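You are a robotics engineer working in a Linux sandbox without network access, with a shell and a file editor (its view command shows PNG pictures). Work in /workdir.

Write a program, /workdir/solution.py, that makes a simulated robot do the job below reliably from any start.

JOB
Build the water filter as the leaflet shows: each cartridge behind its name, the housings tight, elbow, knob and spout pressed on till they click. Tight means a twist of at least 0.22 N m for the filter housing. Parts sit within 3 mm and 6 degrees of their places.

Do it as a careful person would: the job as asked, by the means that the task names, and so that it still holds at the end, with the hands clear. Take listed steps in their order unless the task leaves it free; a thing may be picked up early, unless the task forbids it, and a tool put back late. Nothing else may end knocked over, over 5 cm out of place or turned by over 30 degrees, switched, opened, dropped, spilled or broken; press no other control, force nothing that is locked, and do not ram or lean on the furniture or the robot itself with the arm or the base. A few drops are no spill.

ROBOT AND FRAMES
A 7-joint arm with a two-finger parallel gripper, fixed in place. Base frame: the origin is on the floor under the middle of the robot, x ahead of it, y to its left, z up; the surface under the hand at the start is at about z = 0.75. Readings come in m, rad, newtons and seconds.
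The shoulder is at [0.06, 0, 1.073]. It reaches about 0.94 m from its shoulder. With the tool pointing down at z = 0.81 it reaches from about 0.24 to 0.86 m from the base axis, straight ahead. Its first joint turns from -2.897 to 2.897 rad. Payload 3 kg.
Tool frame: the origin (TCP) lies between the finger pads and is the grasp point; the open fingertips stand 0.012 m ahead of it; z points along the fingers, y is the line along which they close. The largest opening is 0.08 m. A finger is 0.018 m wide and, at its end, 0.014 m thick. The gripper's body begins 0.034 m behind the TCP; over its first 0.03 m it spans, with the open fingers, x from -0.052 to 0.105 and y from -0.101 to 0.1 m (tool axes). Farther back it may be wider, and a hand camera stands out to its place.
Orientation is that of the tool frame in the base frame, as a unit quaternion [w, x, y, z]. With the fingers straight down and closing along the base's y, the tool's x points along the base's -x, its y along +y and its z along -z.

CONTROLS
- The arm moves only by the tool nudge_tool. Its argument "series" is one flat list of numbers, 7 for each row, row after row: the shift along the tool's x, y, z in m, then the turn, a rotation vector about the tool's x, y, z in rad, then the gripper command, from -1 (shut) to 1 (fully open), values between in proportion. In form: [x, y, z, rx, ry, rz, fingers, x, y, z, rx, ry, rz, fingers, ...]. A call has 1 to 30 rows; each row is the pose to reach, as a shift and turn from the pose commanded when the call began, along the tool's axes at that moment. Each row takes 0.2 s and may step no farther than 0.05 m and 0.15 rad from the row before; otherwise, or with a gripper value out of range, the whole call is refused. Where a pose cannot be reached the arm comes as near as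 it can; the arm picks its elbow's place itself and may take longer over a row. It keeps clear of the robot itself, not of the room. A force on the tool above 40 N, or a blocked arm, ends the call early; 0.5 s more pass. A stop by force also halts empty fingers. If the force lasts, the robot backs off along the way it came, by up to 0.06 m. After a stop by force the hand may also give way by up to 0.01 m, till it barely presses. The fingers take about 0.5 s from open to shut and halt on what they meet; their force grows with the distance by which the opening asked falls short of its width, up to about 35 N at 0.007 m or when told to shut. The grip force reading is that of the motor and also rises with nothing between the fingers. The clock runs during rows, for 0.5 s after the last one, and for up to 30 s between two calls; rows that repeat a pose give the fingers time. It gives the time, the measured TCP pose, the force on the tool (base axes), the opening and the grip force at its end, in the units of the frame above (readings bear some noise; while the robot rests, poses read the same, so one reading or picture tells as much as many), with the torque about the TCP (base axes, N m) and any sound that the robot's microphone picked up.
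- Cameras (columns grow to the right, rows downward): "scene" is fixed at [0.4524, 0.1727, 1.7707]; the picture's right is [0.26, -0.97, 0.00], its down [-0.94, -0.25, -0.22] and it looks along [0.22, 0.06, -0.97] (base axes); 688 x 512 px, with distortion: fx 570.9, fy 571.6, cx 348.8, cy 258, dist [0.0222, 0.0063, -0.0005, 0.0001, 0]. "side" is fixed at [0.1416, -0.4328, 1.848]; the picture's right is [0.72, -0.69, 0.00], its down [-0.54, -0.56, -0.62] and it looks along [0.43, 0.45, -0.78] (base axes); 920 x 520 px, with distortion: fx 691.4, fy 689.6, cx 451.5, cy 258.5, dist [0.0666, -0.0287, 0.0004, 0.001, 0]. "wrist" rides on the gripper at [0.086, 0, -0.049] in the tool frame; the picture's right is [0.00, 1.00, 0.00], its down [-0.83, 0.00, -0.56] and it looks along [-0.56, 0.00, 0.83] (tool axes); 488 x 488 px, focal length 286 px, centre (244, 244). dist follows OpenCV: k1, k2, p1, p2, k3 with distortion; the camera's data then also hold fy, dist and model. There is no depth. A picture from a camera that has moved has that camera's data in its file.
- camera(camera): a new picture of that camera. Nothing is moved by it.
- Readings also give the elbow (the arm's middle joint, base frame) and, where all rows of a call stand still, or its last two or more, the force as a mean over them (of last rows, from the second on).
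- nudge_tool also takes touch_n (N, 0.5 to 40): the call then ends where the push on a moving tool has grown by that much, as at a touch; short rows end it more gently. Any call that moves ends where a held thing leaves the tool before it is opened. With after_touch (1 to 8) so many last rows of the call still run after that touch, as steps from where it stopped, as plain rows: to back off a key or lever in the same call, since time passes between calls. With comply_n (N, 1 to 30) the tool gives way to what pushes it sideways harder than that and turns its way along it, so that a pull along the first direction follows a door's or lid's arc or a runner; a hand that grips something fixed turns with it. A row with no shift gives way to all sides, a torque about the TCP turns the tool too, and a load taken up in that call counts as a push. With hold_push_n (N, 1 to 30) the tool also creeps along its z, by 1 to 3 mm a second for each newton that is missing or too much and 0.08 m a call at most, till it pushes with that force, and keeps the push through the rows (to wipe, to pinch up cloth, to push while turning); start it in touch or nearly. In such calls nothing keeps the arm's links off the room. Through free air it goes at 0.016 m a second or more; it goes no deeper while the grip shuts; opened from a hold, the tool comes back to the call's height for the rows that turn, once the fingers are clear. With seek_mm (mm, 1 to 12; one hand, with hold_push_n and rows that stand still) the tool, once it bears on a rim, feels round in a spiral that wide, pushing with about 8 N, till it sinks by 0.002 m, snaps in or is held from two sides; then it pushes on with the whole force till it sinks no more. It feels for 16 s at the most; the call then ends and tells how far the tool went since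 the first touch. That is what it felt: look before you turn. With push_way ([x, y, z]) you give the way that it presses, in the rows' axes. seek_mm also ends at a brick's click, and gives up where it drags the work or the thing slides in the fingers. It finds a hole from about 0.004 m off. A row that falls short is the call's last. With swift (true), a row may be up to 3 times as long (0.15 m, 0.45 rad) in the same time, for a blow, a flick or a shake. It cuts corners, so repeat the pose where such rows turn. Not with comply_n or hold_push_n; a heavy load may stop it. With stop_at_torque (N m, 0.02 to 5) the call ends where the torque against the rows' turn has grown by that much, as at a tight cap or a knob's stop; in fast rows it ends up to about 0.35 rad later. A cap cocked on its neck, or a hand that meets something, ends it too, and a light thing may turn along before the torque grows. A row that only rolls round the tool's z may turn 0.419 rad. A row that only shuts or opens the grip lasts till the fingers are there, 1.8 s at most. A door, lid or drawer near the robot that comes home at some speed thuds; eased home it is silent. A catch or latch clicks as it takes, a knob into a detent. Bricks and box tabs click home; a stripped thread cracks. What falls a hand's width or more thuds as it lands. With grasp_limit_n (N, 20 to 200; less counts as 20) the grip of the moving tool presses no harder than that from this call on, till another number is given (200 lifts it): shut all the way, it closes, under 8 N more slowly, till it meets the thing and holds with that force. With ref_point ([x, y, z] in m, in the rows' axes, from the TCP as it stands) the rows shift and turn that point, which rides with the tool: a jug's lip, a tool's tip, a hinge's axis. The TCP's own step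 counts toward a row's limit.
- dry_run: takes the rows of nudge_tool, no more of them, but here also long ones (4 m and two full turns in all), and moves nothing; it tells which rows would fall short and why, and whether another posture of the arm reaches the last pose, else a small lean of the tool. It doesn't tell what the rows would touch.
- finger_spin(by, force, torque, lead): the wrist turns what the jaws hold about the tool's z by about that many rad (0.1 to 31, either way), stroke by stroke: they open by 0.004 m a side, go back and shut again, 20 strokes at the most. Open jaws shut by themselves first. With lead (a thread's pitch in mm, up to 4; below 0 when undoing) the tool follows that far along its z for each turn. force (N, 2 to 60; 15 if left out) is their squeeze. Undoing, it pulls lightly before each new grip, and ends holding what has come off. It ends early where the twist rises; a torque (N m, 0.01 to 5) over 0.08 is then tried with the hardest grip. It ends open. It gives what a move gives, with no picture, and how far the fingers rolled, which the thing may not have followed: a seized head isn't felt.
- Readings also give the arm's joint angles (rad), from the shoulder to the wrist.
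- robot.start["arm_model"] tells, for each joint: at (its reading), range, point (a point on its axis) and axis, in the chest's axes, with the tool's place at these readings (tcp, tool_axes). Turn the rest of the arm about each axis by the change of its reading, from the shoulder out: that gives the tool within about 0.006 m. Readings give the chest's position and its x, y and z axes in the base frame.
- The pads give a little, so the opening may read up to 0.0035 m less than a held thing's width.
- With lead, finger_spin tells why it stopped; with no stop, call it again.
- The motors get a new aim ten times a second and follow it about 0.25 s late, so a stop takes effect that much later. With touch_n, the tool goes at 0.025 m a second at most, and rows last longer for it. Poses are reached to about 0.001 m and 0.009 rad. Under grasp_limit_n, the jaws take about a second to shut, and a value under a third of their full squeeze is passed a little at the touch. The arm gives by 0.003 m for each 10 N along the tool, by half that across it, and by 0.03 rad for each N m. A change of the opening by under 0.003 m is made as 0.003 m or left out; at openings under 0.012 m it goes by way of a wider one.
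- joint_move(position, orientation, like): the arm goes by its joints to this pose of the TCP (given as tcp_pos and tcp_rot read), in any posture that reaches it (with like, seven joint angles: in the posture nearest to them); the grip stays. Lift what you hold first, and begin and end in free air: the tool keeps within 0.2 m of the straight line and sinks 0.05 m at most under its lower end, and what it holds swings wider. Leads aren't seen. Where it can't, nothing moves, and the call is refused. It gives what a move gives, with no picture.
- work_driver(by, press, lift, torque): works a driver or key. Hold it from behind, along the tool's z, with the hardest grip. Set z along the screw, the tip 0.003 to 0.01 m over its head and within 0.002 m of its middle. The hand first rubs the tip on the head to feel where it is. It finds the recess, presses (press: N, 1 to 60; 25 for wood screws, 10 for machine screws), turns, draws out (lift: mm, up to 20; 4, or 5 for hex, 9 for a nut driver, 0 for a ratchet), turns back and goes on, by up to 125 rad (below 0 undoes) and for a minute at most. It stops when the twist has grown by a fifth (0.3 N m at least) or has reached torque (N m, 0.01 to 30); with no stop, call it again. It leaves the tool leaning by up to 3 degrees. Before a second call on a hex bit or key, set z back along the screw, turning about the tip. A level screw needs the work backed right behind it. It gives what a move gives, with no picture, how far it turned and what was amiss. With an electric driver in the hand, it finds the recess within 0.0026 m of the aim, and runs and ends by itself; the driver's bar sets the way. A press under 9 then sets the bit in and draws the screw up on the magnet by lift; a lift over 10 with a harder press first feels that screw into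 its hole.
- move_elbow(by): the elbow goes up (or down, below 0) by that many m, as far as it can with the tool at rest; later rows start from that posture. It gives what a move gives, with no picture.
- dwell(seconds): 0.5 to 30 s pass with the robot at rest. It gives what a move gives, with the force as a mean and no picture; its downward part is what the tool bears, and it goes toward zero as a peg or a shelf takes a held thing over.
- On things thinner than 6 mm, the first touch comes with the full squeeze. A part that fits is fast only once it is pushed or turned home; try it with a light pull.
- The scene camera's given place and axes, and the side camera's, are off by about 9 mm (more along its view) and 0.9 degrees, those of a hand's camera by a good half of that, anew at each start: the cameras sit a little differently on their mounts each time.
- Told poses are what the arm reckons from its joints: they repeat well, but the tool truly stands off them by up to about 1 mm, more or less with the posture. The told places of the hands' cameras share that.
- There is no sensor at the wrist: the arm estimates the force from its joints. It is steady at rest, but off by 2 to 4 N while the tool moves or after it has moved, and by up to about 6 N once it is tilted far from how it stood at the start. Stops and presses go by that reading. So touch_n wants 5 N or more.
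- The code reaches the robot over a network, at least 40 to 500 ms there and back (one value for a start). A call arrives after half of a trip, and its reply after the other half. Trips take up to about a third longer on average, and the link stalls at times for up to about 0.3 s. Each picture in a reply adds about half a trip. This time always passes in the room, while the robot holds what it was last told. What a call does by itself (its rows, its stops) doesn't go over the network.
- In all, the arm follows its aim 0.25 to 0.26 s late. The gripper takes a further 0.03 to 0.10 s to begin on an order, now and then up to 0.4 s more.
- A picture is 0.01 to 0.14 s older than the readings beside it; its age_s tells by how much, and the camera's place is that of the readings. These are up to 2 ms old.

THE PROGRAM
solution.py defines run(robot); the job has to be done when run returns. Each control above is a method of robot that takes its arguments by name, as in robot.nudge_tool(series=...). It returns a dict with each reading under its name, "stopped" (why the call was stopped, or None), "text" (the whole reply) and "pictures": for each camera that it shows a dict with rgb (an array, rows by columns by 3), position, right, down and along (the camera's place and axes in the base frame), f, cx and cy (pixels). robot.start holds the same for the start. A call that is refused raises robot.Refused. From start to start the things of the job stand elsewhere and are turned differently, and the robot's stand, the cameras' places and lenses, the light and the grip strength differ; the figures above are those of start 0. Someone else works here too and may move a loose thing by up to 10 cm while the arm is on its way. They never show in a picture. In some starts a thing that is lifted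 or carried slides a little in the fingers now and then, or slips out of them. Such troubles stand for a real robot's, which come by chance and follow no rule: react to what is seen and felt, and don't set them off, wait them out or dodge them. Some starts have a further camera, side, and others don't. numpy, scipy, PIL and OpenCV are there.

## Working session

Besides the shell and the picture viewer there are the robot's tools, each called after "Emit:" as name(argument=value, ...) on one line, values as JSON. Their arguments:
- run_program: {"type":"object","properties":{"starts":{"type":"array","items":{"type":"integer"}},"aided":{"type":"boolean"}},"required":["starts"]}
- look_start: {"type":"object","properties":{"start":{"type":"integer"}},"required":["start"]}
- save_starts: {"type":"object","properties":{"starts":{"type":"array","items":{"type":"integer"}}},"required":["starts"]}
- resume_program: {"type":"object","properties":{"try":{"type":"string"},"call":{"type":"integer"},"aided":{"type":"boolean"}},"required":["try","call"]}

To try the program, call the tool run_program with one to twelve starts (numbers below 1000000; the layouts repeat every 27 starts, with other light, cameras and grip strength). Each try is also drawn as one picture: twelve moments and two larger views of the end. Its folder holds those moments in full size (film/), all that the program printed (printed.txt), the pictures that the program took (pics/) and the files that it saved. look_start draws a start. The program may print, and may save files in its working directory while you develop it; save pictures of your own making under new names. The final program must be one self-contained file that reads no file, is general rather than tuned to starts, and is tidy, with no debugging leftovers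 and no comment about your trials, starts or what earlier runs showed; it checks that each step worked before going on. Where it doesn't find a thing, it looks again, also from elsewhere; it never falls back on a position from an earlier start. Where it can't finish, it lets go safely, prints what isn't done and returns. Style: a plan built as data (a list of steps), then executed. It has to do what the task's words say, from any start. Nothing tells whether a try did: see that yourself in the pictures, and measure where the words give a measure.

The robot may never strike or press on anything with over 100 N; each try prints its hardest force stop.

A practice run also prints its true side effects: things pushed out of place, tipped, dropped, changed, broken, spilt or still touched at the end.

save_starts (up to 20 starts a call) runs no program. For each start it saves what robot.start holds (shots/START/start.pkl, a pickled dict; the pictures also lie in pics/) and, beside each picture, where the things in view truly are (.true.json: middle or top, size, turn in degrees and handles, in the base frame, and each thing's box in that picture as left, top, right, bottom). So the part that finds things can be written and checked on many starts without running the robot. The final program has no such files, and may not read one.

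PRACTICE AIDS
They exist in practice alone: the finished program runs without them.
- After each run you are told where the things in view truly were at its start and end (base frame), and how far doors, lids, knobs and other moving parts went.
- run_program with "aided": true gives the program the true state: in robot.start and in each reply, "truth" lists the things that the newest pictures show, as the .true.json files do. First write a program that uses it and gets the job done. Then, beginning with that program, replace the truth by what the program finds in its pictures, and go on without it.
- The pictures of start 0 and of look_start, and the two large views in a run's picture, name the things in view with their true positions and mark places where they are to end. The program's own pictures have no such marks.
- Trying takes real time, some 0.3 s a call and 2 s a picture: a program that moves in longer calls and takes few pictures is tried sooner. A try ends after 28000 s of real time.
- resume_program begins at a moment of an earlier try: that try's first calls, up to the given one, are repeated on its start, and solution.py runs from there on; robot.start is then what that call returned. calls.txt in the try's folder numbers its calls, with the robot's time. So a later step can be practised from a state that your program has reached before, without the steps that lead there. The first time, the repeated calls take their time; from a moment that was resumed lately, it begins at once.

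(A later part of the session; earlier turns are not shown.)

```bash
cd /workdir; cat src/g_route.py src/h_hand.py
```

```text
# ---------------------------------------------------------------------------------------------
# Choosing grips, and stops on the way where one grip cannot do
# ---------------------------------------------------------------------------------------------

BACK_OUT = pose_of(-0.04 * Z)
REGRIP_COST = 8.0
DEAD_END_COST = 200.0


class Place(NamedTuple):
    """A pose on a carrier (None: the table), and the depth by which a part goes into it."""
    carrier: Thing
    local: np.ndarray
    depth: float = 0.0

    @property
    def pose(self):
        return self.local if self.carrier is None else self.carrier.pose @ self.local


class Room:
    """Rates tool poses by the room about the hand and the arm, and by how easily they are reached."""

    def __init__(self, bench, *without):
        self.bench, self.linkage = bench, bench.arm.linkage
        self.firm, self.heaped = bench.relief(*without, heaps=False), bench.relief(*without)

    def costs(self, tools, openings):
        """Infinite where the tool cannot stand, or cannot back out along the fingers."""
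        costs = np.full(len(tools), np.inf)
        tilts = np.arccos(np.clip(-tools[:, 2, 2], -1, 1))
        stretch = np.maximum(self.linkage.stretch(tools), self.linkage.stretch(tools @ BACK_OUT))
        worth = np.flatnonzero((tilts < 68 * DEG) & (abs(tools[:, 2, 1]) < 0.24) & (stretch < Linkage.REACH))
        for batch in np.array_split(worth, 1 + len(worth) // 300):
            if len(batch):
                costs[batch] = self.crowding(tools[batch], openings[batch])
        return (costs + 1.5 * tilts ** 2 + 10 * tools[:, 2, 1] ** 2
                + 100 * np.maximum(stretch - Linkage.EASY_REACH, 0))

    def crowding(self, tools, openings):
        costs = np.full(len(tools), np.inf)
        fingers, hand = finger_points(tools, openings), placed(tools, HAND)
        free = np.flatnonzero(self.firm.gap(fingers) > 0.5 * MM)
        free = free[self.firm.gap(hand[free]) > 3 * MM]
        if len(free):
            _, margins, forearms = self.linkage.solve(tools[free])
            back = BACK_OUT[2, 3] * tools[free, None, :3, 2]
            fingers, body = fingers[free], np.concatenate([hand[free], forearms], 1)
            near = np.minimum(self.firm.gap(fingers + 5 * MM * Z), self.firm.gap(fingers + back / 2))
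            wide = np.minimum(self.firm.gap(body), self.firm.gap(body + back))
            wide = np.minimum(wide, self.firm.gap(fingers + back) + 2 * MM)
            sound = (margins > 0.08) & (wide > 3 * MM) & self.bench.indoors(body[:, ::7] + back, 0.02)
            brushing = np.maximum(6 * MM - self.heaped.gap(body), 0)
            costs[free[sound]] = (8 * np.exp(-np.maximum(near, -MM) / (2.5 * MM))
                                  + 12 * np.exp(-np.maximum(wide, 0) / (4 * MM))
                                  + 150 * brushing + 10 * np.maximum(0.35 - margins, 0))[sound]
        return costs

    def rate(self, kind, poses):
        """For a part at each pose: the cost of each grip, and its best spin about its own axis."""
        spins = SPINS if kind.round else SPINS[:1]
        holds, _, openings, _ = (np.array(column)[:, None] for column in zip(*kind.grips))
        tools = np.array(poses)[:, None, None] @ spins @ holds
        costs = self.costs(tools.reshape(-1, 4, 4), np.broadcast_to(openings, tools.shape[:3]).ravel())
        costs = costs.reshape(tools.shape[:3])
        return costs.min(2), spins[costs.argmin(2)]


class Route:
    """The cheapest way of a part to its place, with up to three stops to change the grip."""

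    def __init__(self, bench, thing, goal):
        self.bench, self.thing, self.kind, self.goal = bench, thing, thing.kind, goal
        if bench.held is thing:
            self.kind = replace(self.kind, grips=[bench.grip, *self.kind.grips])
        self.room = Room(bench, thing)
        self.own = np.array([grip.cost for grip in self.kind.grips])
        (direct,), (self.goal_spins,) = self.room.rate(self.kind, [goal.pose])
        self.direct = direct + self.own

    def stops(self):
        """Places to leave the part at, each with the pose that it then rests in."""
        bench, kind, stops = self.bench, self.kind, []
        if kind.stemmed:
            for holder in bench.holders:
                places = [Place(bench.tray, holder @ pose_of(2 * MM * Z) @ spin, 14 * MM) for spin in SPINS]
                stops += [(place, place.pose) for place in places]
        spot = self.free_spot()
        for rest in kind.rests[kind.stemmed:3] if spot is not None else ():
            for yaw in SPINS[:1] if kind.spins_freely(rest) else SPINS[::2]:
                for tilt in (0, -30 * DEG, 30 * DEG) if kind.squat else (0,):
                    poses = [yaw @ rest @ turned(Y, angle) for angle in (tilt, 0)]
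                    left, lying_pose = (shifted(pose, spot - self.footing(pose)) for pose in poses)
                    stops.append((Place(None, left), lying_pose))
        outline = kind.shape.outline
        return [(place, rests) for place, rests in stops
                if self.room.firm.gap(placed(place.pose, outline) + (place.depth + 2 * MM) * Z) > 0]

    def footing(self, pose):
        """The point under the part's middle, level with its lowest point."""
        points = placed(pose, self.kind.shape.skin)
        return np.r_[points[:, :2].mean(0), points[:, 2].min()]

    def free_spot(self):
        """A bare place on the table, within easy reach and far from everything."""
        bench, cells = self.bench, self.bench.clear
        if not len(cells):
            return None
        others = np.vstack([some(bench.heaps, 500) if len(bench.heaps) else bench.heaps,
                            *(thing.outline for thing in bench.things(self.thing))])
        room = KDTree(others[:, :2]).query(cells[:, :2])[0]
        return cells[np.argmax(np.minimum(room, 0.13) - 0.5 * abs(bench.arm.linkage.radius(cells) - 0.45))]

    @cached_property
    def detour(self):
        """For each grip: the cost by way of the best stop, and that stop."""
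        stops = self.stops()
        if not stops:
            return np.full(len(self.own), np.inf), [None] * len(self.own)
        leaving, spins = self.room.rate(self.kind, [place.pose for place, _ in stops])
        taking, settled = leaving.copy(), [k for k, (place, rests) in enumerate(stops)
                                           if not np.allclose(place.pose, rests)]
        if settled:
            taking[settled] = self.room.rate(self.kind, [stops[k][1] for k in settled])[0]
            leaving[settled] += 3
        onward = self.direct
        for _ in range(3):
            rest_of_way = np.minimum((taking + onward).min(1, keepdims=True), DEAD_END_COST)
            costs = leaving + rest_of_way + REGRIP_COST + self.own
            onward = np.minimum(self.direct, costs.min(0))
        return costs.min(0), [stops[k][0]._replace(local=stops[k][0].local @ spins[k, grip])
                              for grip, k in enumerate(costs.argmin(0))]

    def first_grip(self):
        """The grip to take the part with."""
        (costs,), (spins,) = self.room.rate(self.kind, [self.thing.pose])
        totals = costs + self.direct
        if totals.min() > costs.min() + REGRIP_COST + 2 and np.isfinite(costs).any():
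            totals = np.minimum(totals, costs + self.detour[0])
        if totals.min() > DEAD_END_COST:
            raise Mishap("no grip leads to its place")
        best = int(np.argmin(totals))
        grip = self.kind.grips[best]
        return grip._replace(tool=spins[best] @ grip.tool)

    def destination(self, give_up=False):
        """Where to go with the part as it is held: to the goal or, giving that up, to a stop."""
        direct = np.inf if give_up else self.direct[0]
        if direct > REGRIP_COST + 2 and self.detour[0][0] < direct:
            return self.detour[1][0]
        if not np.isfinite(direct):
            raise Mishap("there is no room to put it down")
        return self.goal._replace(local=self.goal.local @ self.goal_spins[0])


# ---------------------------------------------------------------------------------------------
# Taking, carrying and fastening
# ---------------------------------------------------------------------------------------------

TIGHTENING_TORQUE = 0.32
THREAD_PITCH = 3.0
SLIDES = [pose_of((x * MM, 0, z * MM), pitch * DEG * Y)
          for x, z, pitch in ((0, 0, 0), (-6, 0, 0), (6, 0, 0), (0, -6, 0), (0, 6, 0), (0, 0, -7),
                              (0, 0, 7), (0, 0, -16), (0, 0, 16))]


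class Hold:
    """Follows a part in the fingers by how its look changes from the moment of the grasp."""

    def __init__(self, kind, in_hand, tool, view):
        self.shape = kind.shape
        self.doubt = np.r_[2 * MM, 0.5 * MM, 2 * MM, np.array([1.5, 3, 3]) * DEG]
        self.doubt[3:] *= 2 if kind is RING else 1
        first = self.appearance(in_hand, tool, view, 2)
        self.bias, self.clarity = between(first.pose, tool @ in_hand), first.support

    def appearance(self, in_hand, tool, view, blur):
        guess = Guess(Body(self.shape, tool @ in_hand), tool, self.doubt)
        fit([view], [guess], blur=blur)
        return guess

    def update(self, in_hand, tool, view):
        """The part's pose in the tool's frame, given where it was before."""
        best = self.appearance(in_hand, tool, view, 2)
        if best.support < self.clarity - 0.12:
            rival = max((self.appearance(slide @ in_hand, tool, view, 6) for slide in SLIDES),
                        key=lambda guess: guess.support)
            if rival.support > best.support + 0.08:
                best = rival
        before, after = (placed(pose, self.shape.outline)
                         for pose in (tool @ in_hand, best.pose @ self.bias))
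        moved = length(view.project(after) - view.project(before))[view.shows(before)]
        return between(tool, best.pose @ self.bias) if (moved > 2.0).mean() > 0.3 else in_hand


class Hand:
    """What the hand can do with things. Each action checks itself, and raises Mishap if amiss."""

    def __init__(self, bench):
        self.bench, self.arm, self.hold = bench, bench.arm, None

    def approach(self, thing, grip, views):
        """Brings the open fingers round a thing, after a last look from just before it."""
        bench, arm = self.bench, self.arm
        arm.set_fingers(grip.opening)
        bench.go(thing.pose @ grip.tool @ BACK_OUT)
        view = bench.snap()
        bench.refine(thing, [*views, view], 2 * MM)
        if bench.support(thing, [view]) < 0.25:
            thing.found = False
            raise Mishap("it is not where it was seen")
        tool = thing.pose @ grip.tool
        arm.move_freely(tool @ pose_of(-0.03 * Z))
        if arm.feel(tool) > 2.5 * MM:
            arm.move(tool @ BACK_OUT)
            raise Mishap("the fingers met something on their way to it")

    def grasp(self, thing, grip, views):
        bench, arm = self.bench, self.arm
        self.approach(thing, grip, views)
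        arm.set_fingers(0)
        if abs(arm.width - grip.width) > 3 * MM:
            self.back_out(grip.opening)
            raise Mishap("the fingers did not close on it as they should")
        bench.held, bench.grip = thing, grip
        self.hold = Hold(thing.kind, bench.in_hand, arm.pose, bench.snap())

    def rise(self, height):
        arm = self.arm
        return arm.move(arm.within_reach(shifted(arm.pose, height * Z)), 0.006)

    def back_out(self, opening):
        arm = self.arm
        arm.set_fingers(opening)
        arm.expect_free(arm.move(arm.within_reach(arm.pose @ BACK_OUT), 0.008))

    def let_go(self, opening=None):
        bench = self.bench
        bench.held.pose, bench.held = self.arm.pose @ bench.in_hand, None
        self.back_out(opening or bench.grip.opening)

    def check_hold(self, view):
        """Sees how the part sits in the fingers. Returns how far it has strayed."""
        bench, before = self.bench, self.bench.load()
        in_hand = self.hold.update(bench.in_hand, self.arm.pose, view)
        bench.grip = bench.grip._replace(tool=np.linalg.inv(in_hand))
        return length(bench.load() - before).max()

    def over(self, place, height):
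        """The tool's pose that has the part at some height over a place."""
        return shifted(place.pose, height * Z) @ self.bench.grip.tool

    def aim(self, place):
        """Checks by sight both the hold and the thing that the part is to go on."""
        bench, view = self.bench, self.bench.snap()
        if self.check_hold(view) > 6 * MM:
            raise Mishap("it has slid in the fingers")
        if place.carrier:
            bench.refine(place.carrier, [view], 2 * MM)
            if bench.support(place.carrier, [view]) < 0.25:
                place.carrier.found = False
                raise Mishap(f"the {place.carrier.name} is not where it was seen")

    def bring(self, place):
        """Carries the part to just above a place."""
        bench, arm = self.bench, self.arm
        low = self.over(place, place.depth + 5 * MM)
        outline = np.vstack([placed(low, np.vstack([HAND, bench.load()])),
                             *finger_points(low[None], arm.width)])
        bench.go(arm.within_reach(shifted(low, max(bench.relief().lift_to_clear(outline), 0) * Z)))
        self.aim(place)
        arm.move_freely(self.over(place, place.depth + 5 * MM), 0.01)
        self.aim(place)
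        arm.move_freely(self.over(place, place.depth + 4 * MM))

    def drop(self, place):
        """Lets a ring fall over its boss; the fingers part no more than the pin allows."""
        self.arm.feel(self.over(place, 0))
        self.let_go(9 * MM)

    def height_over(self, place):
        return (self.arm.pose - self.over(place, 0))[2, 3]

    def stand(self, place):
        """Lowers the part until it stands, and lets go."""
        arm = self.arm
        if place.depth > 0.03:
            if arm.feel(self.over(place, 12 * MM)) > 3 * MM:
                raise Mishap("it caught on its way down")
            self.aim(place)
            arm.move(self.over(place, 11 * MM))
        arm.feel(self.over(place, -4 * MM))
        if place.depth and self.height_over(place) > 6 * MM:
            arm.push_down(8, 5 * MM)
        if self.height_over(place) > 6 * MM:
            raise Mishap("it came to rest too high")
        self.let_go()

    def press(self, place):
        """Pushes the part in, harder each time, until it clicks, and lets go."""
        arm = self.arm
        arm.feel(shifted(arm.pose, -(self.height_over(place) + 3 * MM) * Z), 6)
        for force in (16, 23, 30):
            if not arm.clicked:
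                arm.push_down(force, 3 * MM)
            if self.height_over(place) > place.depth - 3 * MM:
                raise Mishap("it did not find its way in")
        self.let_go()

    def tighten(self, thing):
        """Screws a standing housing down until the twist is reached."""
        bench, arm = self.bench, self.arm
        (costs,), (spins,) = Room(bench, thing).rate(replace(thing.kind, grips=[CAP_GRIP]), [thing.pose])
        if not np.isfinite(costs[0]):
            raise Mishap("its cap is out of reach")
        tool = thing.pose @ spins[0] @ CAP_GRIP.tool
        arm.set_fingers(CAP_GRIP.opening)
        bench.go(tool @ BACK_OUT)
        if arm.feel(tool) > 2.5 * MM:
            raise Mishap("the fingers met something on their way to its cap")
        for _ in range(3):
            stopped = arm.note(bench.robot.finger_spin(by=16, force=30, torque=TIGHTENING_TORQUE,
                                                       lead=THREAD_PITCH))
            if stopped:
                break
        self.back_out(CAP_GRIP.opening)
        if "rose to the torque" not in (stopped or ""):
            raise Mishap(f"it did not come tight ({stopped})")

    def slide(self, thing, shift, views):
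        """Slides a thing along the table."""
        bench, arm = self.bench, self.arm
        costs = Room(bench).rate(thing.kind, [thing.pose])[0][0] + [grip.cost for grip in thing.kind.grips]
        if not np.isfinite(costs).any():
            raise Mishap(f"there is no way to grip the {thing.name}")
        grip = thing.kind.grips[np.argmin(costs)]
        self.grasp(thing, grip, views)
        try:
            arm.expect_free(arm.move(shifted(arm.pose, shift), 0.005))
        finally:
            self.let_go()

    def recover(self):
        """Gets the hand back into free air, and notes a part that it has lost."""
        bench, arm = self.bench, self.arm
        if bench.held and arm.width < bench.grip.width / 2:
            lost, bench.held = bench.held, None
            lost.pose, lost.found = arm.pose @ bench.in_hand, False
            arm.note(bench.robot.dwell(seconds=2))
        self.rise(0.025)
```

```bash
cd /workdir; cat src/i_plan.py; cat dev.py exp.py
```

```text
# ---------------------------------------------------------------------------------------------
# The plan and its execution
# ---------------------------------------------------------------------------------------------

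ATTEMPTS = 12


class Step(NamedTuple):
    """A part and its seat on the base (mm).

    It is let go `release` above the seat, after going `depth` into or over what takes it.
    `fasten` takes it there from just above; `secure` follows once it stands by itself.
    """
    name: str
    kind: Kind
    at: tuple
    height: float
    depth: float
    fasten: Callable
    release: float = 0.0
    secure: Callable = None

    @property
    def seat(self):
        return pose_of(np.r_[self.at, self.height] * MM)

    def goal(self, base):
        return Place(base, shifted(self.seat, self.release * MM * Z), self.depth * MM)

    def misfit(self, base, thing):
        """How far a part is aside of the seat and above it, and by what angle it is turned."""
        offset = between(base.pose @ self.seat, thing.pose)
        angle = np.arccos(min(offset[2, 2], 1)) if self.kind.round else length(turn_of(offset))
        return length(offset[:2, 3]), offset[2, 3], angle

    def is_engaged(self, base, thing):
        aside, above, angle = self.misfit(base, thing)
        return thing.found and aside < 3 * MM and above < 10 * MM and angle < 8 * DEG

    def is_home(self, base, thing):
        aside, above, angle = self.misfit(base, thing)
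        return aside < 2.5 * MM and above < 2.2 * MM and angle < 5 * DEG


class Builder:
    """Carries out the steps of a plan, and checks each of them."""

    def __init__(self, robot, plan):
        self.robot, self.to_do = robot, list(plan)
        self.bench = Bench(robot, [Thing(step.name, step.kind) for step in plan])
        self.hand, self.arm = Hand(self.bench), self.bench.arm
        self.approved_site, self.tries_with_grip = np.zeros(3), 0

    def attempt(self, name, stage):
        """Repeats a stage until it tells of success."""
        troubled = False
        for _ in range(ATTEMPTS):
            try:
                if troubled:
                    self.hand.recover()
                troubled = False
                if stage():
                    return True
            except (Mishap, self.robot.Refused) as trouble:
                print(f"{name}: {trouble}")
                troubled = True
        return False

    def strain(self, shift):
        """The cost of the most awkward step that is left, with the base shifted."""
        trial, worst = copy.copy(self.bench), 0.0
        trial.base = replace(trial.base, pose=shifted(trial.base.pose, shift))
        for step in self.to_do:
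            part = Thing(step.name, replace(step.kind, grips=[CAP_GRIP]) if step.secure else step.kind)
            part.found, trial.loose = True, [part]
            worst = max(worst, Route(trial, part, step.goal(trial.base)).direct.min())
            trial.join_to_base(part, step.seat)
        return min(worst, DEAD_END_COST)

    def better_site(self):
        """The shift of the base toward the robot that is needed to reach all its seats, if any."""
        bench, base = self.bench, self.bench.base
        best, least = None, self.strain(np.zeros(3)) - 2.5
        relief, homeward = bench.relief(base), self.arm.linkage.azimuth(base.middle) + np.pi
        for distance in (0.04, 0.08, 0.12, 0.16):
            for shift in (distance * heading(homeward + veer) for veer in (0, -0.3, 0.3, -0.7, 0.7)):
                swept = base.outline + np.linspace(shift / 4, shift, 4)[:, None]
                if least > 3 + 15 * distance and relief.is_bare(swept) and bench.indoors(swept, 0.01).all():
                    cost = self.strain(shift) + 15 * distance
                    if cost < least:
                        best, least = shift, cost
        return best

    def base_is_handy(self):
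        """Tells whether the base stands well; if not, it is slid nearer."""
        bench, base = self.bench, self.bench.base
        bench.find_missing()
        if length(base.pose[:3, 3] - self.approved_site) > 0.015:
            shift = self.better_site()
            if shift is not None:
                self.hand.slide(base, shift, bench.locate(base))
                bench.locate(base)
                return False
            self.approved_site = base.pose[:3, 3].copy()
        return True

    def take(self, step, thing):
        bench = self.bench
        views = bench.locate(thing)
        self.hand.grasp(thing, Route(bench, thing, step.goal(bench.base)).first_grip(), views)
        self.tries_with_grip, self.arm.clicked = 0, False

    def deliver(self, step, give_up=False):
        """Takes the held part to its place and tells so, or else to a stop on the way."""
        bench, hand, thing = self.bench, self.hand, self.bench.held
        self.tries_with_grip += 1
        hand.check_hold(bench.snap())
        bench.find_missing()
        route = Route(bench, thing, step.goal(bench.base))
        place = route.destination(give_up or self.tries_with_grip % 4 == 0)
        hand.bring(place)
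        if place.carrier is not bench.base:
            hand.stand(place)
            return False
        step.fasten(hand, place)
        thing.pose = route.goal.pose
        return True

    def inspect(self, thing):
        """Looks at a part on the base from two sides, and fits both."""
        bench, base = self.bench, self.bench.base
        views = [bench.look_at_thing(thing)]
        views.append(bench.look_at_thing(thing, views))
        doubt = np.r_[np.array([3, 3, 3]) * MM, np.array([1.5, 1.5, 4]) * DEG]
        guesses = [base.guess(), Guess(thing.body, pose_of(thing.middle), doubt)]
        fit(views, guesses, bench.bodies(base, thing), blur=4)
        for each, guess in zip((base, thing), guesses):
            each.pose, each.found = guess.pose, guess.support > 0.3
        if not (base.found and thing.found):
            raise Mishap("it is not to be seen in its place")

    def advance(self, step, thing):
        """Takes a part one stage on. Tells whether it is now home."""
        bench, base, pressed = self.bench, self.bench.base, step.fasten is Hand.press
        if not bench.held and not self.base_is_handy():
            return False
        if not bench.held and not step.is_engaged(base, thing):
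            self.take(step, thing)
            self.arm.expect_free(self.hand.rise(0.025))
        if bench.held:
            if not self.deliver(step):
                return False
        elif pressed and not self.arm.clicked:
            self.take(step, thing)
            self.hand.press(step.goal(base))
        if step.secure:
            step.secure(self.hand, thing)
        thing.pose = base.pose @ step.seat
        self.inspect(thing)
        return step.is_home(base, thing) and (self.arm.clicked or not pressed)

    def do(self, step):
        bench = self.bench
        thing = next(thing for thing in bench.loose if thing.kind is step.kind)
        if not self.attempt(step.name, lambda: self.advance(step, thing)):
            return False
        bench.join_to_base(thing, step.seat)
        return True

    def build(self):
        if self.attempt("looking round", self.bench.survey):
            while self.to_do and self.do(self.to_do[0]):
                self.to_do.pop(0)

    def withdraw(self):
        """Puts down what the hand still holds, and takes the hand clear."""
        bench, arm = self.bench, self.arm

        def put_aside():
            if bench.held:
                self.deliver(self.to_do[0], give_up=True)
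            return True

        def leave():
            if bench.held:
                arm.feel(shifted(arm.pose, (TABLE - arm.pose[2, 3]) * Z))
                self.hand.let_go()
            return not self.hand.rise(max(TABLE + 0.28 - arm.pose[2, 3], 0.01))

        self.attempt("putting down", put_aside)
        self.attempt("withdrawing", leave)


PLAN = [
    *(Step("seal ring", RING, boss, PLATE_TOP, 0, Hand.drop, release=17) for boss in BOSSES),
    Step("sediment cartridge", SEDIMENT, BOSSES[0], BOSS_TOP, 16, Hand.stand),
    Step("carbon cartridge", CARBON, BOSSES[1], BOSS_TOP, 16, Hand.stand),
    Step("mineral cartridge", MINERAL, BOSSES[2], BOSS_TOP, 16, Hand.stand),
    *(Step("housing", HOUSING, boss, 32, 94, Hand.stand, release=6, secure=Hand.tighten)
      for boss in BOSSES),
    Step("elbow", ELBOW, INLET, 30, 14, Hand.press),
    Step("knob", KNOB, VALVE, 33.3, 12, Hand.press),
    Step("spout", SPOUT, OUTLET, 30, 14, Hand.press),
]


def run(robot):
    builder = Builder(robot, PLAN)
    builder.build()
    builder.withdraw()
    if builder.to_do:
        print("Not done:", ", ".join(step.name for step in builder.to_do))
    else:
        print("The water filter is built.")


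# ---- development only ----
import pickle, time, traceback, sys

KNOWN = ('time', 'tcp_pos', 'tcp_rot', 'wrist_force', 'torque', 'gripper_width', 'finger_force', 'joint angles', 'elbow', 'joints allow', 'chest', 'mean force', 'stops so far', 'mean torque')


class Proxy:
    """Records everything for offline study."""
    def __init__(self, robot):
        self._r, self.log, self.Refused = robot, [], robot.Refused
        self.start = robot.start
        self.truth = []
        self._keep('start', {}, robot.start)

    def _keep(self, name, kw, r):
        r = dict(r)
        r['pictures'] = {c: dict(p, rgb=cv2.imencode('.jpg', np.asarray(p['rgb']), [cv2.IMWRITE_JPEG_QUALITY, 97, cv2.IMWRITE_JPEG_SAMPLING_FACTOR, cv2.IMWRITE_JPEG_SAMPLING_FACTOR_444])[1]) for c, p in (r.get('pictures') or {}).items() if name == 'camera' or c == 'scene'}
        if r.get('truth'): self.truth = r['truth']
        self.log.append((name, kw, r))
        if name not in ('camera', 'start'):
            extra = [l for l in r['text'].split('\n') if l and not l.startswith(KNOWN)]
            if extra: say('   ', name, {k: v for k, v in kw.items() if k != 'series'}, 'z=%.4f' % r['tcp_pos'][2], 'F', r['wrist_force'], 'w', r['gripper_width'], ' | '.join(extra).replace('the force on the tool changed by as much as was asked', 'TOUCH').replace("; the commanded pose now lies on the row's line, as far along as the tool got", ''))

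    def __getattr__(self, name):
        def call(**kw):
            r = getattr(self._r, name)(**kw)
            self._keep(name, kw, r)
            return r
        return call


DEV = dict(lines=[], states=[])
def say(*a):
    DEV['lines'].append(f"[{len(DEV['robot'].log) - 1 if 'robot' in DEV else 0}] " + ' '.join(map(str, a)))
def mm(v): return np.round(np.asarray(v) * 1000, 1).tolist()
def dg(v): return np.round(np.degrees(v), 1).tolist()
def terr(thing):
    T = [t for t in DEV['robot'].truth if thing.name.split()[0] in t['name'] and 'centre' in t]
    if not T or thing.pose is None: return ''
    m = thing.middle if thing.name != 'base' else thing.pose[:3, 3] + 0.029 * Z
    t = min(T, key=lambda t: length(m - t['centre']))
    return f"err{mm(m - t['centre'])}" + ('' if thing.name == 'base' else f" z{t['foot_top_z'][0]} t{t.get('tilt')}" + ('' if thing.kind.round else f" y{t['yaw']}"))
def wrap(cls, name, after=None, before=None):
    f = getattr(cls, name)
    def g(self, *a, **k):
        pre = before(self, *a, **k) if before else None
        r = f(self, *a, **k)
        if after: after(self, r, pre, *a, **k)
        return r
    setattr(cls, name, g)
_fit = fit
def fit(views, guesses, *a, **k):
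    _fit(views, guesses, *a, **k); DEV['g'] = guesses
def state(b):
    DEV['states'].append(dict(call=len(DEV['robot'].log) - 1, off=b.mount.offset, cast=b.mount.cast, things=[(t.name, t.pose, t.found) for t in (b.base, *b.boards, *b.loose)], held=b.held and b.held.name, grip=b.grip and tuple(b.grip), holders=b.holders, tray=b.tray and b.boards.index(b.tray), fence=b.fence))
wrap(Bench, 'snap', lambda s, r, p: state(s))
wrap(Bench, 'support', lambda s, r, p, t, v: say('  support', t.name, '%.2f' % r, terr(t)))
wrap(Bench, 'spot', lambda s, r, p, t, v, near=None: DEV.get('surveyed') and say('  spot', t.name, r, len(v), terr(t)) or (not r and say('  MISSED', t.name)))
wrap(Bench, 'find', None, lambda s, t: say('  FIND', t.name))
wrap(Bench, 'has_stayed', lambda s, r, p, t, v: say('  stayed', t.name, r, '%.2f' % s.likeness(t, v), terr(t)))
wrap(Bench, 'survey', lambda s, r, p: (DEV.update(surveyed=1), say('survey t=%.0f' % s.arm.reading['time'], mm(s.mount.offset[:3, 3]), dg(turn_of(s.mount.offset)))))
wrap(Hand, 'grasp', lambda s, r, p, t, g, v: say('  grasped w=%.1f' % (s.arm.width * 1000), 'bias', mm(s.hold.bias[:3, 3]), dg(turn_of(s.hold.bias)), '%.2f' % s.hold.clarity), lambda s, t, g, v: say('  grasp', t.name, 'w%.0f' % (g.width * 1000), 'lean', dg(length(lean_and_spin(t.pose @ g.tool)[0]))))
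def _held(s, r, p, v):
    b = s.bench; d = b.in_hand @ np.linalg.inv(p); b.bodies()
    say('  hold', *((mm(d[:3, 3]), dg(turn_of(d))) if r > 1e-6 else ()), 'sup %.2f' % DEV['g'][0].support, terr(b.held))
wrap(Hand, 'check_hold', _held, lambda s, v: s.bench.in_hand)
wrap(Hand, 'bring', None, lambda s, p: say('  bring to', p.carrier.name if p.carrier else 'table', 'lean', dg(length(lean_and_spin(s.over(p, 0))[0]))))
wrap(Builder, 'inspect', lambda s, r, p, t: say('  inspect', t.name, mm(s.to_do[0].misfit(s.bench.base, t)[:2]), dg(s.to_do[0].misfit(s.bench.base, t)[2]), 'sup', [round(g.support, 2) for g in DEV['g']], terr(t)))
wrap(Builder, 'do', None, lambda s, st: say('STEP', st.name, 't=%.0f' % s.bench.arm.reading['time']))
wrap(Arm, 'feel', lambda s, r, p, *a, **k: r > 0.0015 and say('  feel left %.1f' % (r * 1000)))
_print = print
def print(*a): _print(*a); say('!!', *a)
_run = run
def run(robot):
    DEV['robot'] = robot = Proxy(robot)
    try:
        _run(robot)
    except Exception:
        print(traceback.format_exc())
    open('trace.txt', 'w').write('\n'.join(DEV['lines']) + '\n')
    pickle.dump(robot.log, open('log.pkl', 'wb'))
    pickle.dump(DEV['states'], open('states.pkl', 'wb'))
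wrap(Builder, 'strain', lambda s, r, p, sh: say('  strain', mm(sh), '%.1f' % r))
wrap(Arm, 'push_down', lambda s, r, p, *a: say('  pushed', a, mm((s.pose - p)[:3, 3]), 'F', s.force, 't=%.0f' % s.reading['time']), lambda s, *a: s.pose)

# fittings only, with make-believe housings
_relief = Bench.relief
def relief(self, *without, heaps=True):
    points = [skins(self.bodies(self.held, *without)), [[0.5, 0, TABLE]], *[self.heaps] * heaps]
    if self.base.found and self.base not in without and DEV.get('virtual'):
        points += [placed(self.base.pose @ pose_of(np.r_[at, 32] * MM), HOUSING.shape.skin) for at in BOSSES]
    complete = all(thing.found for thing in (self.base, *self.loose))
    return Relief(np.vstack(points), TABLE if complete else TABLE + 0.19)
Bench.relief = relief
def build(self):
    self.bench.survey()
    self.attempt('base', self.base_is_handy)
    DEV['virtual'] = True
    del self.to_do[:9]
    while self.to_do:
        self.do(self.to_do[0]) or self.withdraw()
        self.to_do.pop(0)
Builder.build = build
```

```bash
cd /workdir; ls runs/016_start23; tail -5 runs/016_start23/calls.txt; cat runs/016_start23/printed.txt | tail; cat runs/016_start0/trace.txt | cut -c1-230
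```

```text
calls.txt
film
film.png
pics
printed.txt
solution.py
85 212.0 s nudge_tool
86 212.1 s camera
87 215.0 s nudge_tool
88 215.8 s nudge_tool
89 215.9 s camera
[27]   support base 0.68 err[-0.5, -0.6, 1.4]
[27]   support base 0.73 err[-0.5, -0.6, 1.4]
[27]   support base 0.72 err[-0.5, -0.6, 1.4]
[27]   support base 0.72 err[-0.5, -0.6, 1.4]
[42] survey t=112 [-0.6, -1.8, 1.4] [-0.5, 0.2, 0.6]
[42]   strain [0.0, 0.0, 0.0] 1.5
[42] STEP elbow t=112
[47]   stayed elbow True 0.60 err[-0.8, -0.7, -0.4] z0.756 t90 y-119.0
[47]   grasp elbow w40 lean 6.6
[52]   support elbow 0.79 err[-0.5, -0.7, 0.4] z0.756 t90 y-119.0
[57]   grasped w=39.4 bias [1.2, -1.6, -0.0] [-0.4, 0.9, 0.6] 0.83
[59]   hold sup 0.76 err[-0.6, -0.4, -1.0] z0.781 t88 y-144.0
[59]   bring to table lean 0.0
[63]   hold [-0.4, -0.8, -0.0] [-0.6, 0.6, 0.2] sup 0.83 err[-0.3, -0.8, -0.1] z0.771 t88 y49.0
[66]   hold sup 0.85 err[-0.2, -1.1, -0.5] z0.755 t89 y18.0
[68]     nudge_tool {'touch_n': 8.0} z=0.7652 F [-0.2, 1.0, 1.4] w 0.0394 stopped in row 2: TOUCH
[69]     nudge_tool {'touch_n': 8.0} z=0.7652 F [-0.4, 0.0, 1.3] w 0.0394 stopped in row 1: TOUCH
[69]   feel left 3.5
[78]   stayed elbow True 0.50 err[-0.3, -0.3, 0.2] z0.748 t90 y151.0
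[78]   grasp elbow w40 lean 25.0
[83]   support elbow 0.81 err[-0.3, -0.4, 0.3] z0.748 t90 y151.0
[88]   grasped w=38.6 bias [-2.1, 2.8, 1.9] [4.7, 2.7, 0.5] 0.73
[90]   hold [0.4, 0.1, -0.8] [0.7, -2.7, 3.2] sup 0.80 err[-1.2, -1.3, 1.5] z0.773 t90 y149.0
[90]   bring to base lean 67.7
[94]   hold [2.3, 0.3, -1.3] [0.9, -1.2, 1.7] sup 0.78 err[-1.6, 1.4, 0.7] z0.817 t4 y-18.0
[94]   support base 0.69 err[-0.9, -0.0, 0.6]
[97]   hold sup 0.77 err[-1.9, 1.5, 1.5] z0.797 t6 y-18.0
[97]   support base 0.73 err[-0.9, -0.1, 0.6]
[100]     nudge_tool {'touch_n': 6} z=0.8280 F [-0.6, -2.8, 0.8] w 0.0386 stopped in row 3: TOUCH
[101]     nudge_tool {'touch_n': 6} z=0.8277 F [-0.2, -2.9, 0.8] w 0.0386 stopped in row 2: TOUCH
[101]   feel left 16.6
[102]     nudge_tool {'hold_push_n': 16, 'seek_mm': 3.0, 'push_way': [-0.9291263281936167, -0.09287101892031972, 0.3579095417869567]} z=0.8136 F [-1.3, -4.7, 1.3] w 0.0386 the tool went since the first touch: [-0.0001, -0.0021, -0
[103]   pushed (16, 0.003) [-0.5, 0.1, -13.4] F [-1.5  -2.94 -5.55] t=278
[112]   inspect elbow [0.9, -0.5] 1.5 sup [0.72, 0.77] err[-0.4, 0.3, 0.5] z0.78 t0 y-18.0
[112] STEP knob t=305
[115]   stayed knob True 0.81 err[-0.9, -1.3, -0.0] z0.758 t0
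[115]   grasp knob w29 lean 19.9
[118]     nudge_tool {} z=0.8406 F [-2.0, 1.5, 2.0] w 0.0456 stopped in row 30: the force on the tool passed its limit at 47 N (the readings are from after the stop); the commanded pose is now the measured one
[118] !! knob: a move was cut short (stopped in row 30: the force on the tool passed its limit at 47 N (the readings are from after the stop); the commanded pose is now the measured one)
[122]   stayed knob True 0.78 err[-0.3, -1.3, 0.1] z0.758 t0
[122]   grasp knob w29 lean 20.0
[126]   support knob 0.60 err[-0.5, -1.0, 0.3] z0.758 t0
[130]   grasped w=28.9 bias [1.4, -1.4, -1.1] [-1.0, -0.7, -0.6] 0.72
[132]   hold sup 0.71 err[-1.0, 0.0, -0.3] z0.783 t0
[132]   bring to base lean 19.9
[135]   hold [0.4, -0.0, 0.3] [0.0, 2.1, -0.0] sup 0.79 err[0.0, -0.3, -0.9] z0.861 t1
[135]   support base 0.73 err[-0.9, -0.9, 0.7]
[137]   hold [3.0, -0.2, -0.9] [-1.1, 3.5, 2.5] sup 0.63 err[-1.2, -4.0, -2.4] z0.802 t2
[137]   support base 0.68 err[-0.9, -1.0, 0.8]
[139]     nudge_tool {'touch_n': 6} z=0.8128 F [-1.1, 0.7, 0.0] w 0.0289 stopped in row 3: TOUCH
[140]     nudge_tool {'touch_n': 6} z=0.8127 F [-1.5, 0.9, 1.2] w 0.0289 stopped in row 2: TOUCH
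[140]   feel left 12.2
[141]     nudge_tool {'hold_push_n': 16, 'seek_mm': 3.0, 'push_way': [0.43145039511501493, 0.03328926499207002, 0.9015222578457983]} z=0.8028 F [-0.2, 0.8, 4.2] w 0.0289 the tool went since the first touch: [-0.001, -0.0013, -0.00
[142]   pushed (16, 0.003) [-0.8, -3.0, -9.1] F [0.47 0.7  0.38] t=375
[143]     nudge_tool {'hold_push_n': 23, 'seek_mm': 3.0, 'push_way': [0.4242708307307932, 0.03080074953154266, 0.9050113678950659]} z=0.8027 F [-4.1, -0.3, 8.1] w 0.0289 the tool went since the first touch: [0.0002, -0.0007, -0.00
[144]   pushed (23, 0.003) [0.2, -0.8, -0.3] F [-1.23  0.02  0.44] t=384
[145]     nudge_tool {'hold_push_n': 30, 'seek_mm': 3.0, 'push_way': [0.4423612526322941, 0.02778343862509347, 0.8964064941240406]} z=0.8006 F [-0.3, -0.5, 0.9] w 0.0289 the tool went since the first touch: [-0.0006, -0.0002, -0.0
[146]   pushed (30, 0.003) [-0.1, 0.0, -2.7] F [ 0.48 -0.72 -2.59] t=393
[155]   inspect knob [0.5, -0.4] 0.9 sup [0.71, 0.77] err[-0.7, -0.3, -0.5] z0.784 t0
[155] STEP spout t=415
[161]   stayed spout False 0.23 err[-60.0, 398.4, -83.3] z0.755 t7 y-61.0
[161]   FIND spout
[166]   spot spout True 2 err[-60.8, 407.4, -61.0] z0.755 t7 y-61.0
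[170]   FIND spout
[176]   spot spout False 2 err[-62.6, 403.8, -62.1] z0.755 t7 y-61.0
[176]   MISSED spout
[180]   spot spout False 3 err[-62.6, 403.8, -62.1] z0.755 t7 y-61.0
[180]   MISSED spout
[183]   spot spout True 4 err[-74.4, 407.6, -56.4] z0.755 t7 y-61.0
[190]   stayed spout True 0.34 err[-74.1, 410.4, -59.5] z0.755 t7 y-61.0
[190] !! spout: no grip leads to its place
[198]   stayed spout True 0.37 err[-73.8, 406.3, -56.9] z0.755 t7 y-61.0
[198] !! spout: no grip leads to its place
[205]   stayed spout True 0.34 err[-72.8, 406.9, -59.3] z0.755 t7 y-61.0
[205] !! spout: no grip leads to its place
[210]   stayed spout True 0.36 err[-76.7, 410.5, -58.4] z0.755 t7 y-61.0
[210] !! spout: no grip leads to its place
[215]   stayed spout True 0.29 err[-78.0, 408.3, -65.3] z0.755 t7 y-61.0
[215] !! spout: no grip leads to its place
[222]   stayed spout True 0.29 err[-74.9, 406.1, -63.9] z0.755 t7 y-61.0
[222] !! spout: no grip leads to its place
[228]   stayed spout True 0.30 err[-74.5, 409.9, -60.4] z0.755 t7 y-61.0
[228] !! spout: no grip leads to its place
[235]   stayed spout True 0.32 err[-73.8, 410.3, -60.0] z0.755 t7 y-61.0
[235] !! spout: no grip leads to its place
[241]   stayed spout True 0.33 err[-72.8, 411.5, -60.0] z0.755 t7 y-61.0
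[241] !! spout: no grip leads to its place
[247]   stayed spout True 0.32 err[-71.9, 412.8, -56.6] z0.755 t7 y-61.0
[247] !! spout: no grip leads to its place
[253]   stayed spout True 0.31 err[-76.3, 412.1, -57.4] z0.755 t7 y-61.0
[253] !! spout: no grip leads to its place
[261]   stayed spout True 0.39 err[-75.3, 413.3, -55.8] z0.755 t7 y-61.0
[261] !! spout: no grip leads to its place
[263] !! The water filter is built.
```

```bash
cd /workdir; cat dv.py sh.py lg.py t8.py t10.py
```

```text
import pickle,glob,time,sys,os
exec(''.join(open(f'/workdir/src/{f}').read() for f in sorted(os.listdir('/workdir/src')) if f.endswith('.py')))
from montage import mont,save
from cam import bright
np.set_printoptions(precision=3,suppress=True,linewidth=170)
def surveys(): return {int(f.split('start')[1].split('/')[0]):f for f in sorted(glob.glob('/workdir/runs/01[01]*/survey.pkl'))}
def load_survey(i):
    d=pickle.load(open(surveys()[i],'rb')); mount=Mount(); views=[]; T={}
    for l in d['log']:
        p=l['pic']; p['rgb']=cv2.imdecode(p['rgb'],1)
        for t in l['truth'] or []: T[t['name'],tuple(np.round(t['centre'],2))]=t
        if l['cam']=='wrist':
            F=finger_points(l['tool'][None],l['width'])[0]; views.append(View(p,mount,np.split(F,2)))
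    d['start']['pictures']['scene']['rgb']=cv2.imdecode(d['start']['pictures']['scene']['rgb'],1)
    return d,mount,views,list(T.values())
def draw(view,bodies,others=(),sc=1,crop=False,g=0.7):
    P=[contour(b,view.eye)[0] for b in bodies]
    im=bright(view.rgb,g); lo=np.zeros(2,int)
    if P:
        P=np.vstack(P); P=P[view.shows(P)&~hidden(P,view.eye,[*bodies,*others])]; uv=view.project(P)
    else: uv=np.zeros((0,2))
    if crop and len(uv):
        lo=np.maximum(uv.min(0)-14,0).astype(int); hi=np.minimum(uv.max(0)+14,488).astype(int); sc=crop/(hi-lo).max(); im=im[lo[1]:hi[1],lo[0]:hi[0]]
    im=cv2.resize(im,None,fx=sc,fy=sc,interpolation=cv2.INTER_CUBIC)
    for u in (uv-lo+0.5)*sc-0.5: cv2.circle(im,(int(u[0]*8),int(u[1]*8)),7,(255,255,0),-1,cv2.LINE_AA,3)
    return im
def tpose(t,z=None): return pose_of((*t['centre'][:2],t['foot_top_z'][0] if z is None else z),t['yaw']*DEG*Z)
def load_log(pat):
    log=pickle.load(open(sorted(glob.glob(f'/workdir/runs/{pat}/log.pkl'))[-1],'rb'))
    for n,k,r in log:
        for p in r['pictures'].values(): p['rgb']=cv2.imdecode(p['rgb'],1)
    return log
def log_views(log,mount):
    """views with tool, width, truth, call number"""
    out=[]
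    for c,(n,k,r) in enumerate(log):
        if 'tcp_pos' in r: tool=pose_of(r['tcp_pos'],Rotation.from_quat(np.roll(r['tcp_rot'],-1)).as_rotvec()); w=r['gripper_width']
        if n=='camera' and 'wrist' in r['pictures']:
            v=View(r['pictures']['wrist'],mount,np.split(finger_points(tool[None],w)[0],2)); v.tool,v.width,v.truth,v.call=tool,w,r.get('truth'),c; out.append(v)
    return out
def all_truth(views):
    T={}
    for v in views:
        for t in v.truth or []: T[t['name'],tuple(np.round(t['centre'],2))]=t
    return list(T.values())
def sheet(views,cols=4,sc=.75,bodies=None):
    ims=[]
    for v in views:
        im=np.ascontiguousarray(np.uint8(draw(v,bodies or [],sc=sc,g=.8))); cv2.putText(im,str(v.call),(4,18),0,.6,(255,255,0),2); ims.append(im)
    save('m',mont(ims,cols))
KINDS={'seal ring':RING,'sediment cartridge':SEDIMENT,'carbon cartridge':CARBON,'mineral cartridge':MINERAL,'housing':HOUSING,'elbow':ELBOW,'knob':KNOB,'spout':SPOUT,'base':BASE,'board':BOARD}
def load_run(pat,calls=None):
    """views by call number, each with .state"""
    d=sorted(glob.glob(f'/workdir/runs/{pat}'))[-1]
    log=pickle.load(open(d+'/log.pkl','rb')); S={s['call']:s for s in pickle.load(open(d+'/states.pkl','rb'))}; out={}
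    for c,(n,k,r) in enumerate(log):
        if 'tcp_pos' in r: tool=pose_of(r['tcp_pos'],Rotation.from_quat(np.roll(r['tcp_rot'],-1)).as_rotvec()); w=r['gripper_width']
        if c in S and (calls is None or (calls(S[c]) if callable(calls) else c in calls)):
            m=Mount(); m.offset,m.cast=S[c]['off'],S[c]['cast']; p=dict(r['pictures']['wrist']); p['rgb']=cv2.imdecode(p['rgb'],1)
            v=View(p,m,np.split(finger_points(tool[None],w)[0],2)); v.tool,v.width,v.truth,v.call,v.state=tool,w,r.get('truth'),c,S[c]
            v.things=[Thing(n,KINDS[n],p,f) for n,p,f in S[c]['things']]
            v.held=S[c]['held'] and Thing(S[c]['held'],KINDS[S[c]['held']],tool@np.linalg.inv(S[c]['grip'][0]),True)
            out[c]=v
    return out
def label(im,t):
    im=np.ascontiguousarray(np.uint8(im)); cv2.putText(im,str(t),(4,18),0,.6,(255,255,0),2); return im
# usage: sh.py RUN scale cols calls...
from dv import *
V=load_run(sys.argv[1],[int(c) for c in sys.argv[4:]]); ims=[]
for c,v in V.items():
    B=[t.body for t in v.things if t.found and t.name!='board' and not (v.held and t.name==v.held.name and length(t.middle-v.held.middle)<.2 and t.pose[2,3]>.76 and t is min([u for u in v.things if u.name==t.name and u.found],key=lambda u:length(u.middle-v.held.middle)))]+([v.held.body] if v.held else [])
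    ims.append(label(draw(v,[] if os.environ.get('RAW') else B,sc=float(sys.argv[2])),c))
save('m',mont(ims,int(sys.argv[3])))
# usage: lg.py RUN first last [name]
from dv import *
log=pickle.load(open(sorted(glob.glob(f'/workdir/runs/{sys.argv[1]}'))[-1]+'/log.pkl','rb')); nm=sys.argv[4] if len(sys.argv)>4 else None
for c in range(int(sys.argv[2]),int(sys.argv[3])+1):
    n,k,r=log[c]; T=[t for t in r.get('truth') or [] if nm and any(x in t['name'] for x in nm.split(','))]
    tt=' '.join(f"{t['centre']} t{t.get('tilt')} y{t['yaw']}" for t in T)
    if 'tcp_pos' in r:
        tool=pose_of(r['tcp_pos'],Rotation.from_quat(np.roll(r['tcp_rot'],-1)).as_rotvec())
        print(c,n[:5],'t%.0f'%r['time'],r['tcp_pos'],'z',tool[:3,2].round(3),'F',r['wrist_force'],'T',r['torque'],'w',r['gripper_width'],r.get('heard',''),(r['stopped'] or '')[:20])
    else: print(c,n,tt)
from t5 import *
def world(i):
    log=load_log(f'01[23]_start{i}'); w=pickle.load(open(f'viz/w{i}.pkl','rb'))
    class R: start=log[0][2]
    b=Bench(R,[Thing(n,names[n],p,p is not None) for n,p in zip('housing housing housing mineral ring ring ring carbon sediment knob elbow spout'.split(),w['loose'])])
    b.mount.offset,b.mount.cast=w['off'],w['cast']; b.base.pose,b.base.found=w['base'],True
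    for k,p in zip(b.boards,w['boards']): k.pose,k.found=p,True
    V=log_views(log,b.mount); return b,V,all_truth(V)
def errs(b,T):
    E=np.array([min([th.middle-t['centre'] for t in T if th.name in t['name']],key=length) for th in b.loose[:10]])*1000
    return f'{E.mean(0).round(1)} sd {E.std(0).round(1)}'
if __name__=='__main__':
  for i in (14,0,2,4,5,7,10,13,20,25):
    b,V,T=world(i); e0=errs(b,T); o=b.mount.offset; t0=time.time()
    th=[b.base]+b.loose[:10]; G=[t.guess() for t in th]
    fit(V[-8:],G,blur=2,mount=b.mount)
    for t,g in zip(th,G): t.pose=g.pose
    d=between(o,b.mount.offset); print(i,e0,'->',errs(b,T),(d[:3,3]*1000).round(1),(turn_of(d)/DEG).round(2),'%.0fs'%(time.time()-t0))
  b,V,T=world(4); th=b.loose[-1]; b.search(th,V[5:9]+V[:5]); print([(round(a,2),round(s,2),p[:3,3]) for a,s,p in th.tried])
from t8 import *
SEATS=[('ring',(*BOSSES[k],45),0) for k in range(3)]+[(n,(*BOSSES[k],42),16) for k,n in enumerate(('sediment','carbon','mineral'))]+[('housing',(*BOSSES[k],38),94) for k in range(3)]+[('elbow',(*INLET,30),14),('knob',(*VALVE,33.3),12),('spout',(*OUTLET,30),14)]
def desc(tool): 
    l,s=lean_and_spin(tool); return f'lean{np.degrees(length(l)):.0f}'
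for i in map(int,sys.argv[1:]):
    b,V,T=world(i); b.note_holders(); b.map_table(V); out=[]
    k=b.loose[9]; k.pose=pose_of(np.r_[k.pose[:2,3],.758])
    if not b.loose[-1].found: b.loose[-1].pose,b.loose[-1].found=b.tray.pose@b.holders[1]@SPOUT.rests[0],True
    L=b.arm.linkage
    print(i,'base r',L.radius(placed(b.base.pose,np.array([(*a,0) for a in (*BOSSES,INLET,OUTLET)])*MM)).round(2),'yaw',np.degrees(turn_of(b.base.pose)[2]).round())
    for n,at,depth in SEATS:
        th=next(t for t in b.loose if t.name==n); seat=pose_of(np.array(at)*MM); t0=time.time(); txt=n[:4]
        try:
          for leg in range(5 if n in ('elbow','knob','spout') else 0):
            b.held=None; r=Route(b,th,Place(b.base,seat,depth*MM)); txt+=f' <{r.direct.min():.0f}>'; g=r.first_grip(); tool=th.pose@g.tool; c=r.room.costs(tool[None],np.array([g.opening]))[0]
            b.held,b.grip=th,g; r=Route(b,th,Place(b.base,seat,depth*MM)); d=r.destination()
            txt+=f' [w{g.width*1000:.0f} {desc(tool)} {c:.0f}->{desc(d.pose@g.tool)} '+('goal %.0f]'%r.direct[0] if d.carrier is b.base else 'holder]' if d.carrier else 'table]')
            if d.carrier is b.base: break
            th.pose=next(rs for p,rs in r.stops() if any(np.allclose(p.local@s,d.local) for s in (SPINS if th.kind.round else SPINS[:1])))
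        except Mishap as e: txt+=' FAIL '+str(e)
        b.held=None
        out.append(txt+f' {time.time()-t0:.0f}s'); b.join_to_base(th,seat if n!='ring' else shifted(seat,-.017*Z))
    print('   '+'\n   '.join(out[9:]),flush=True)
```

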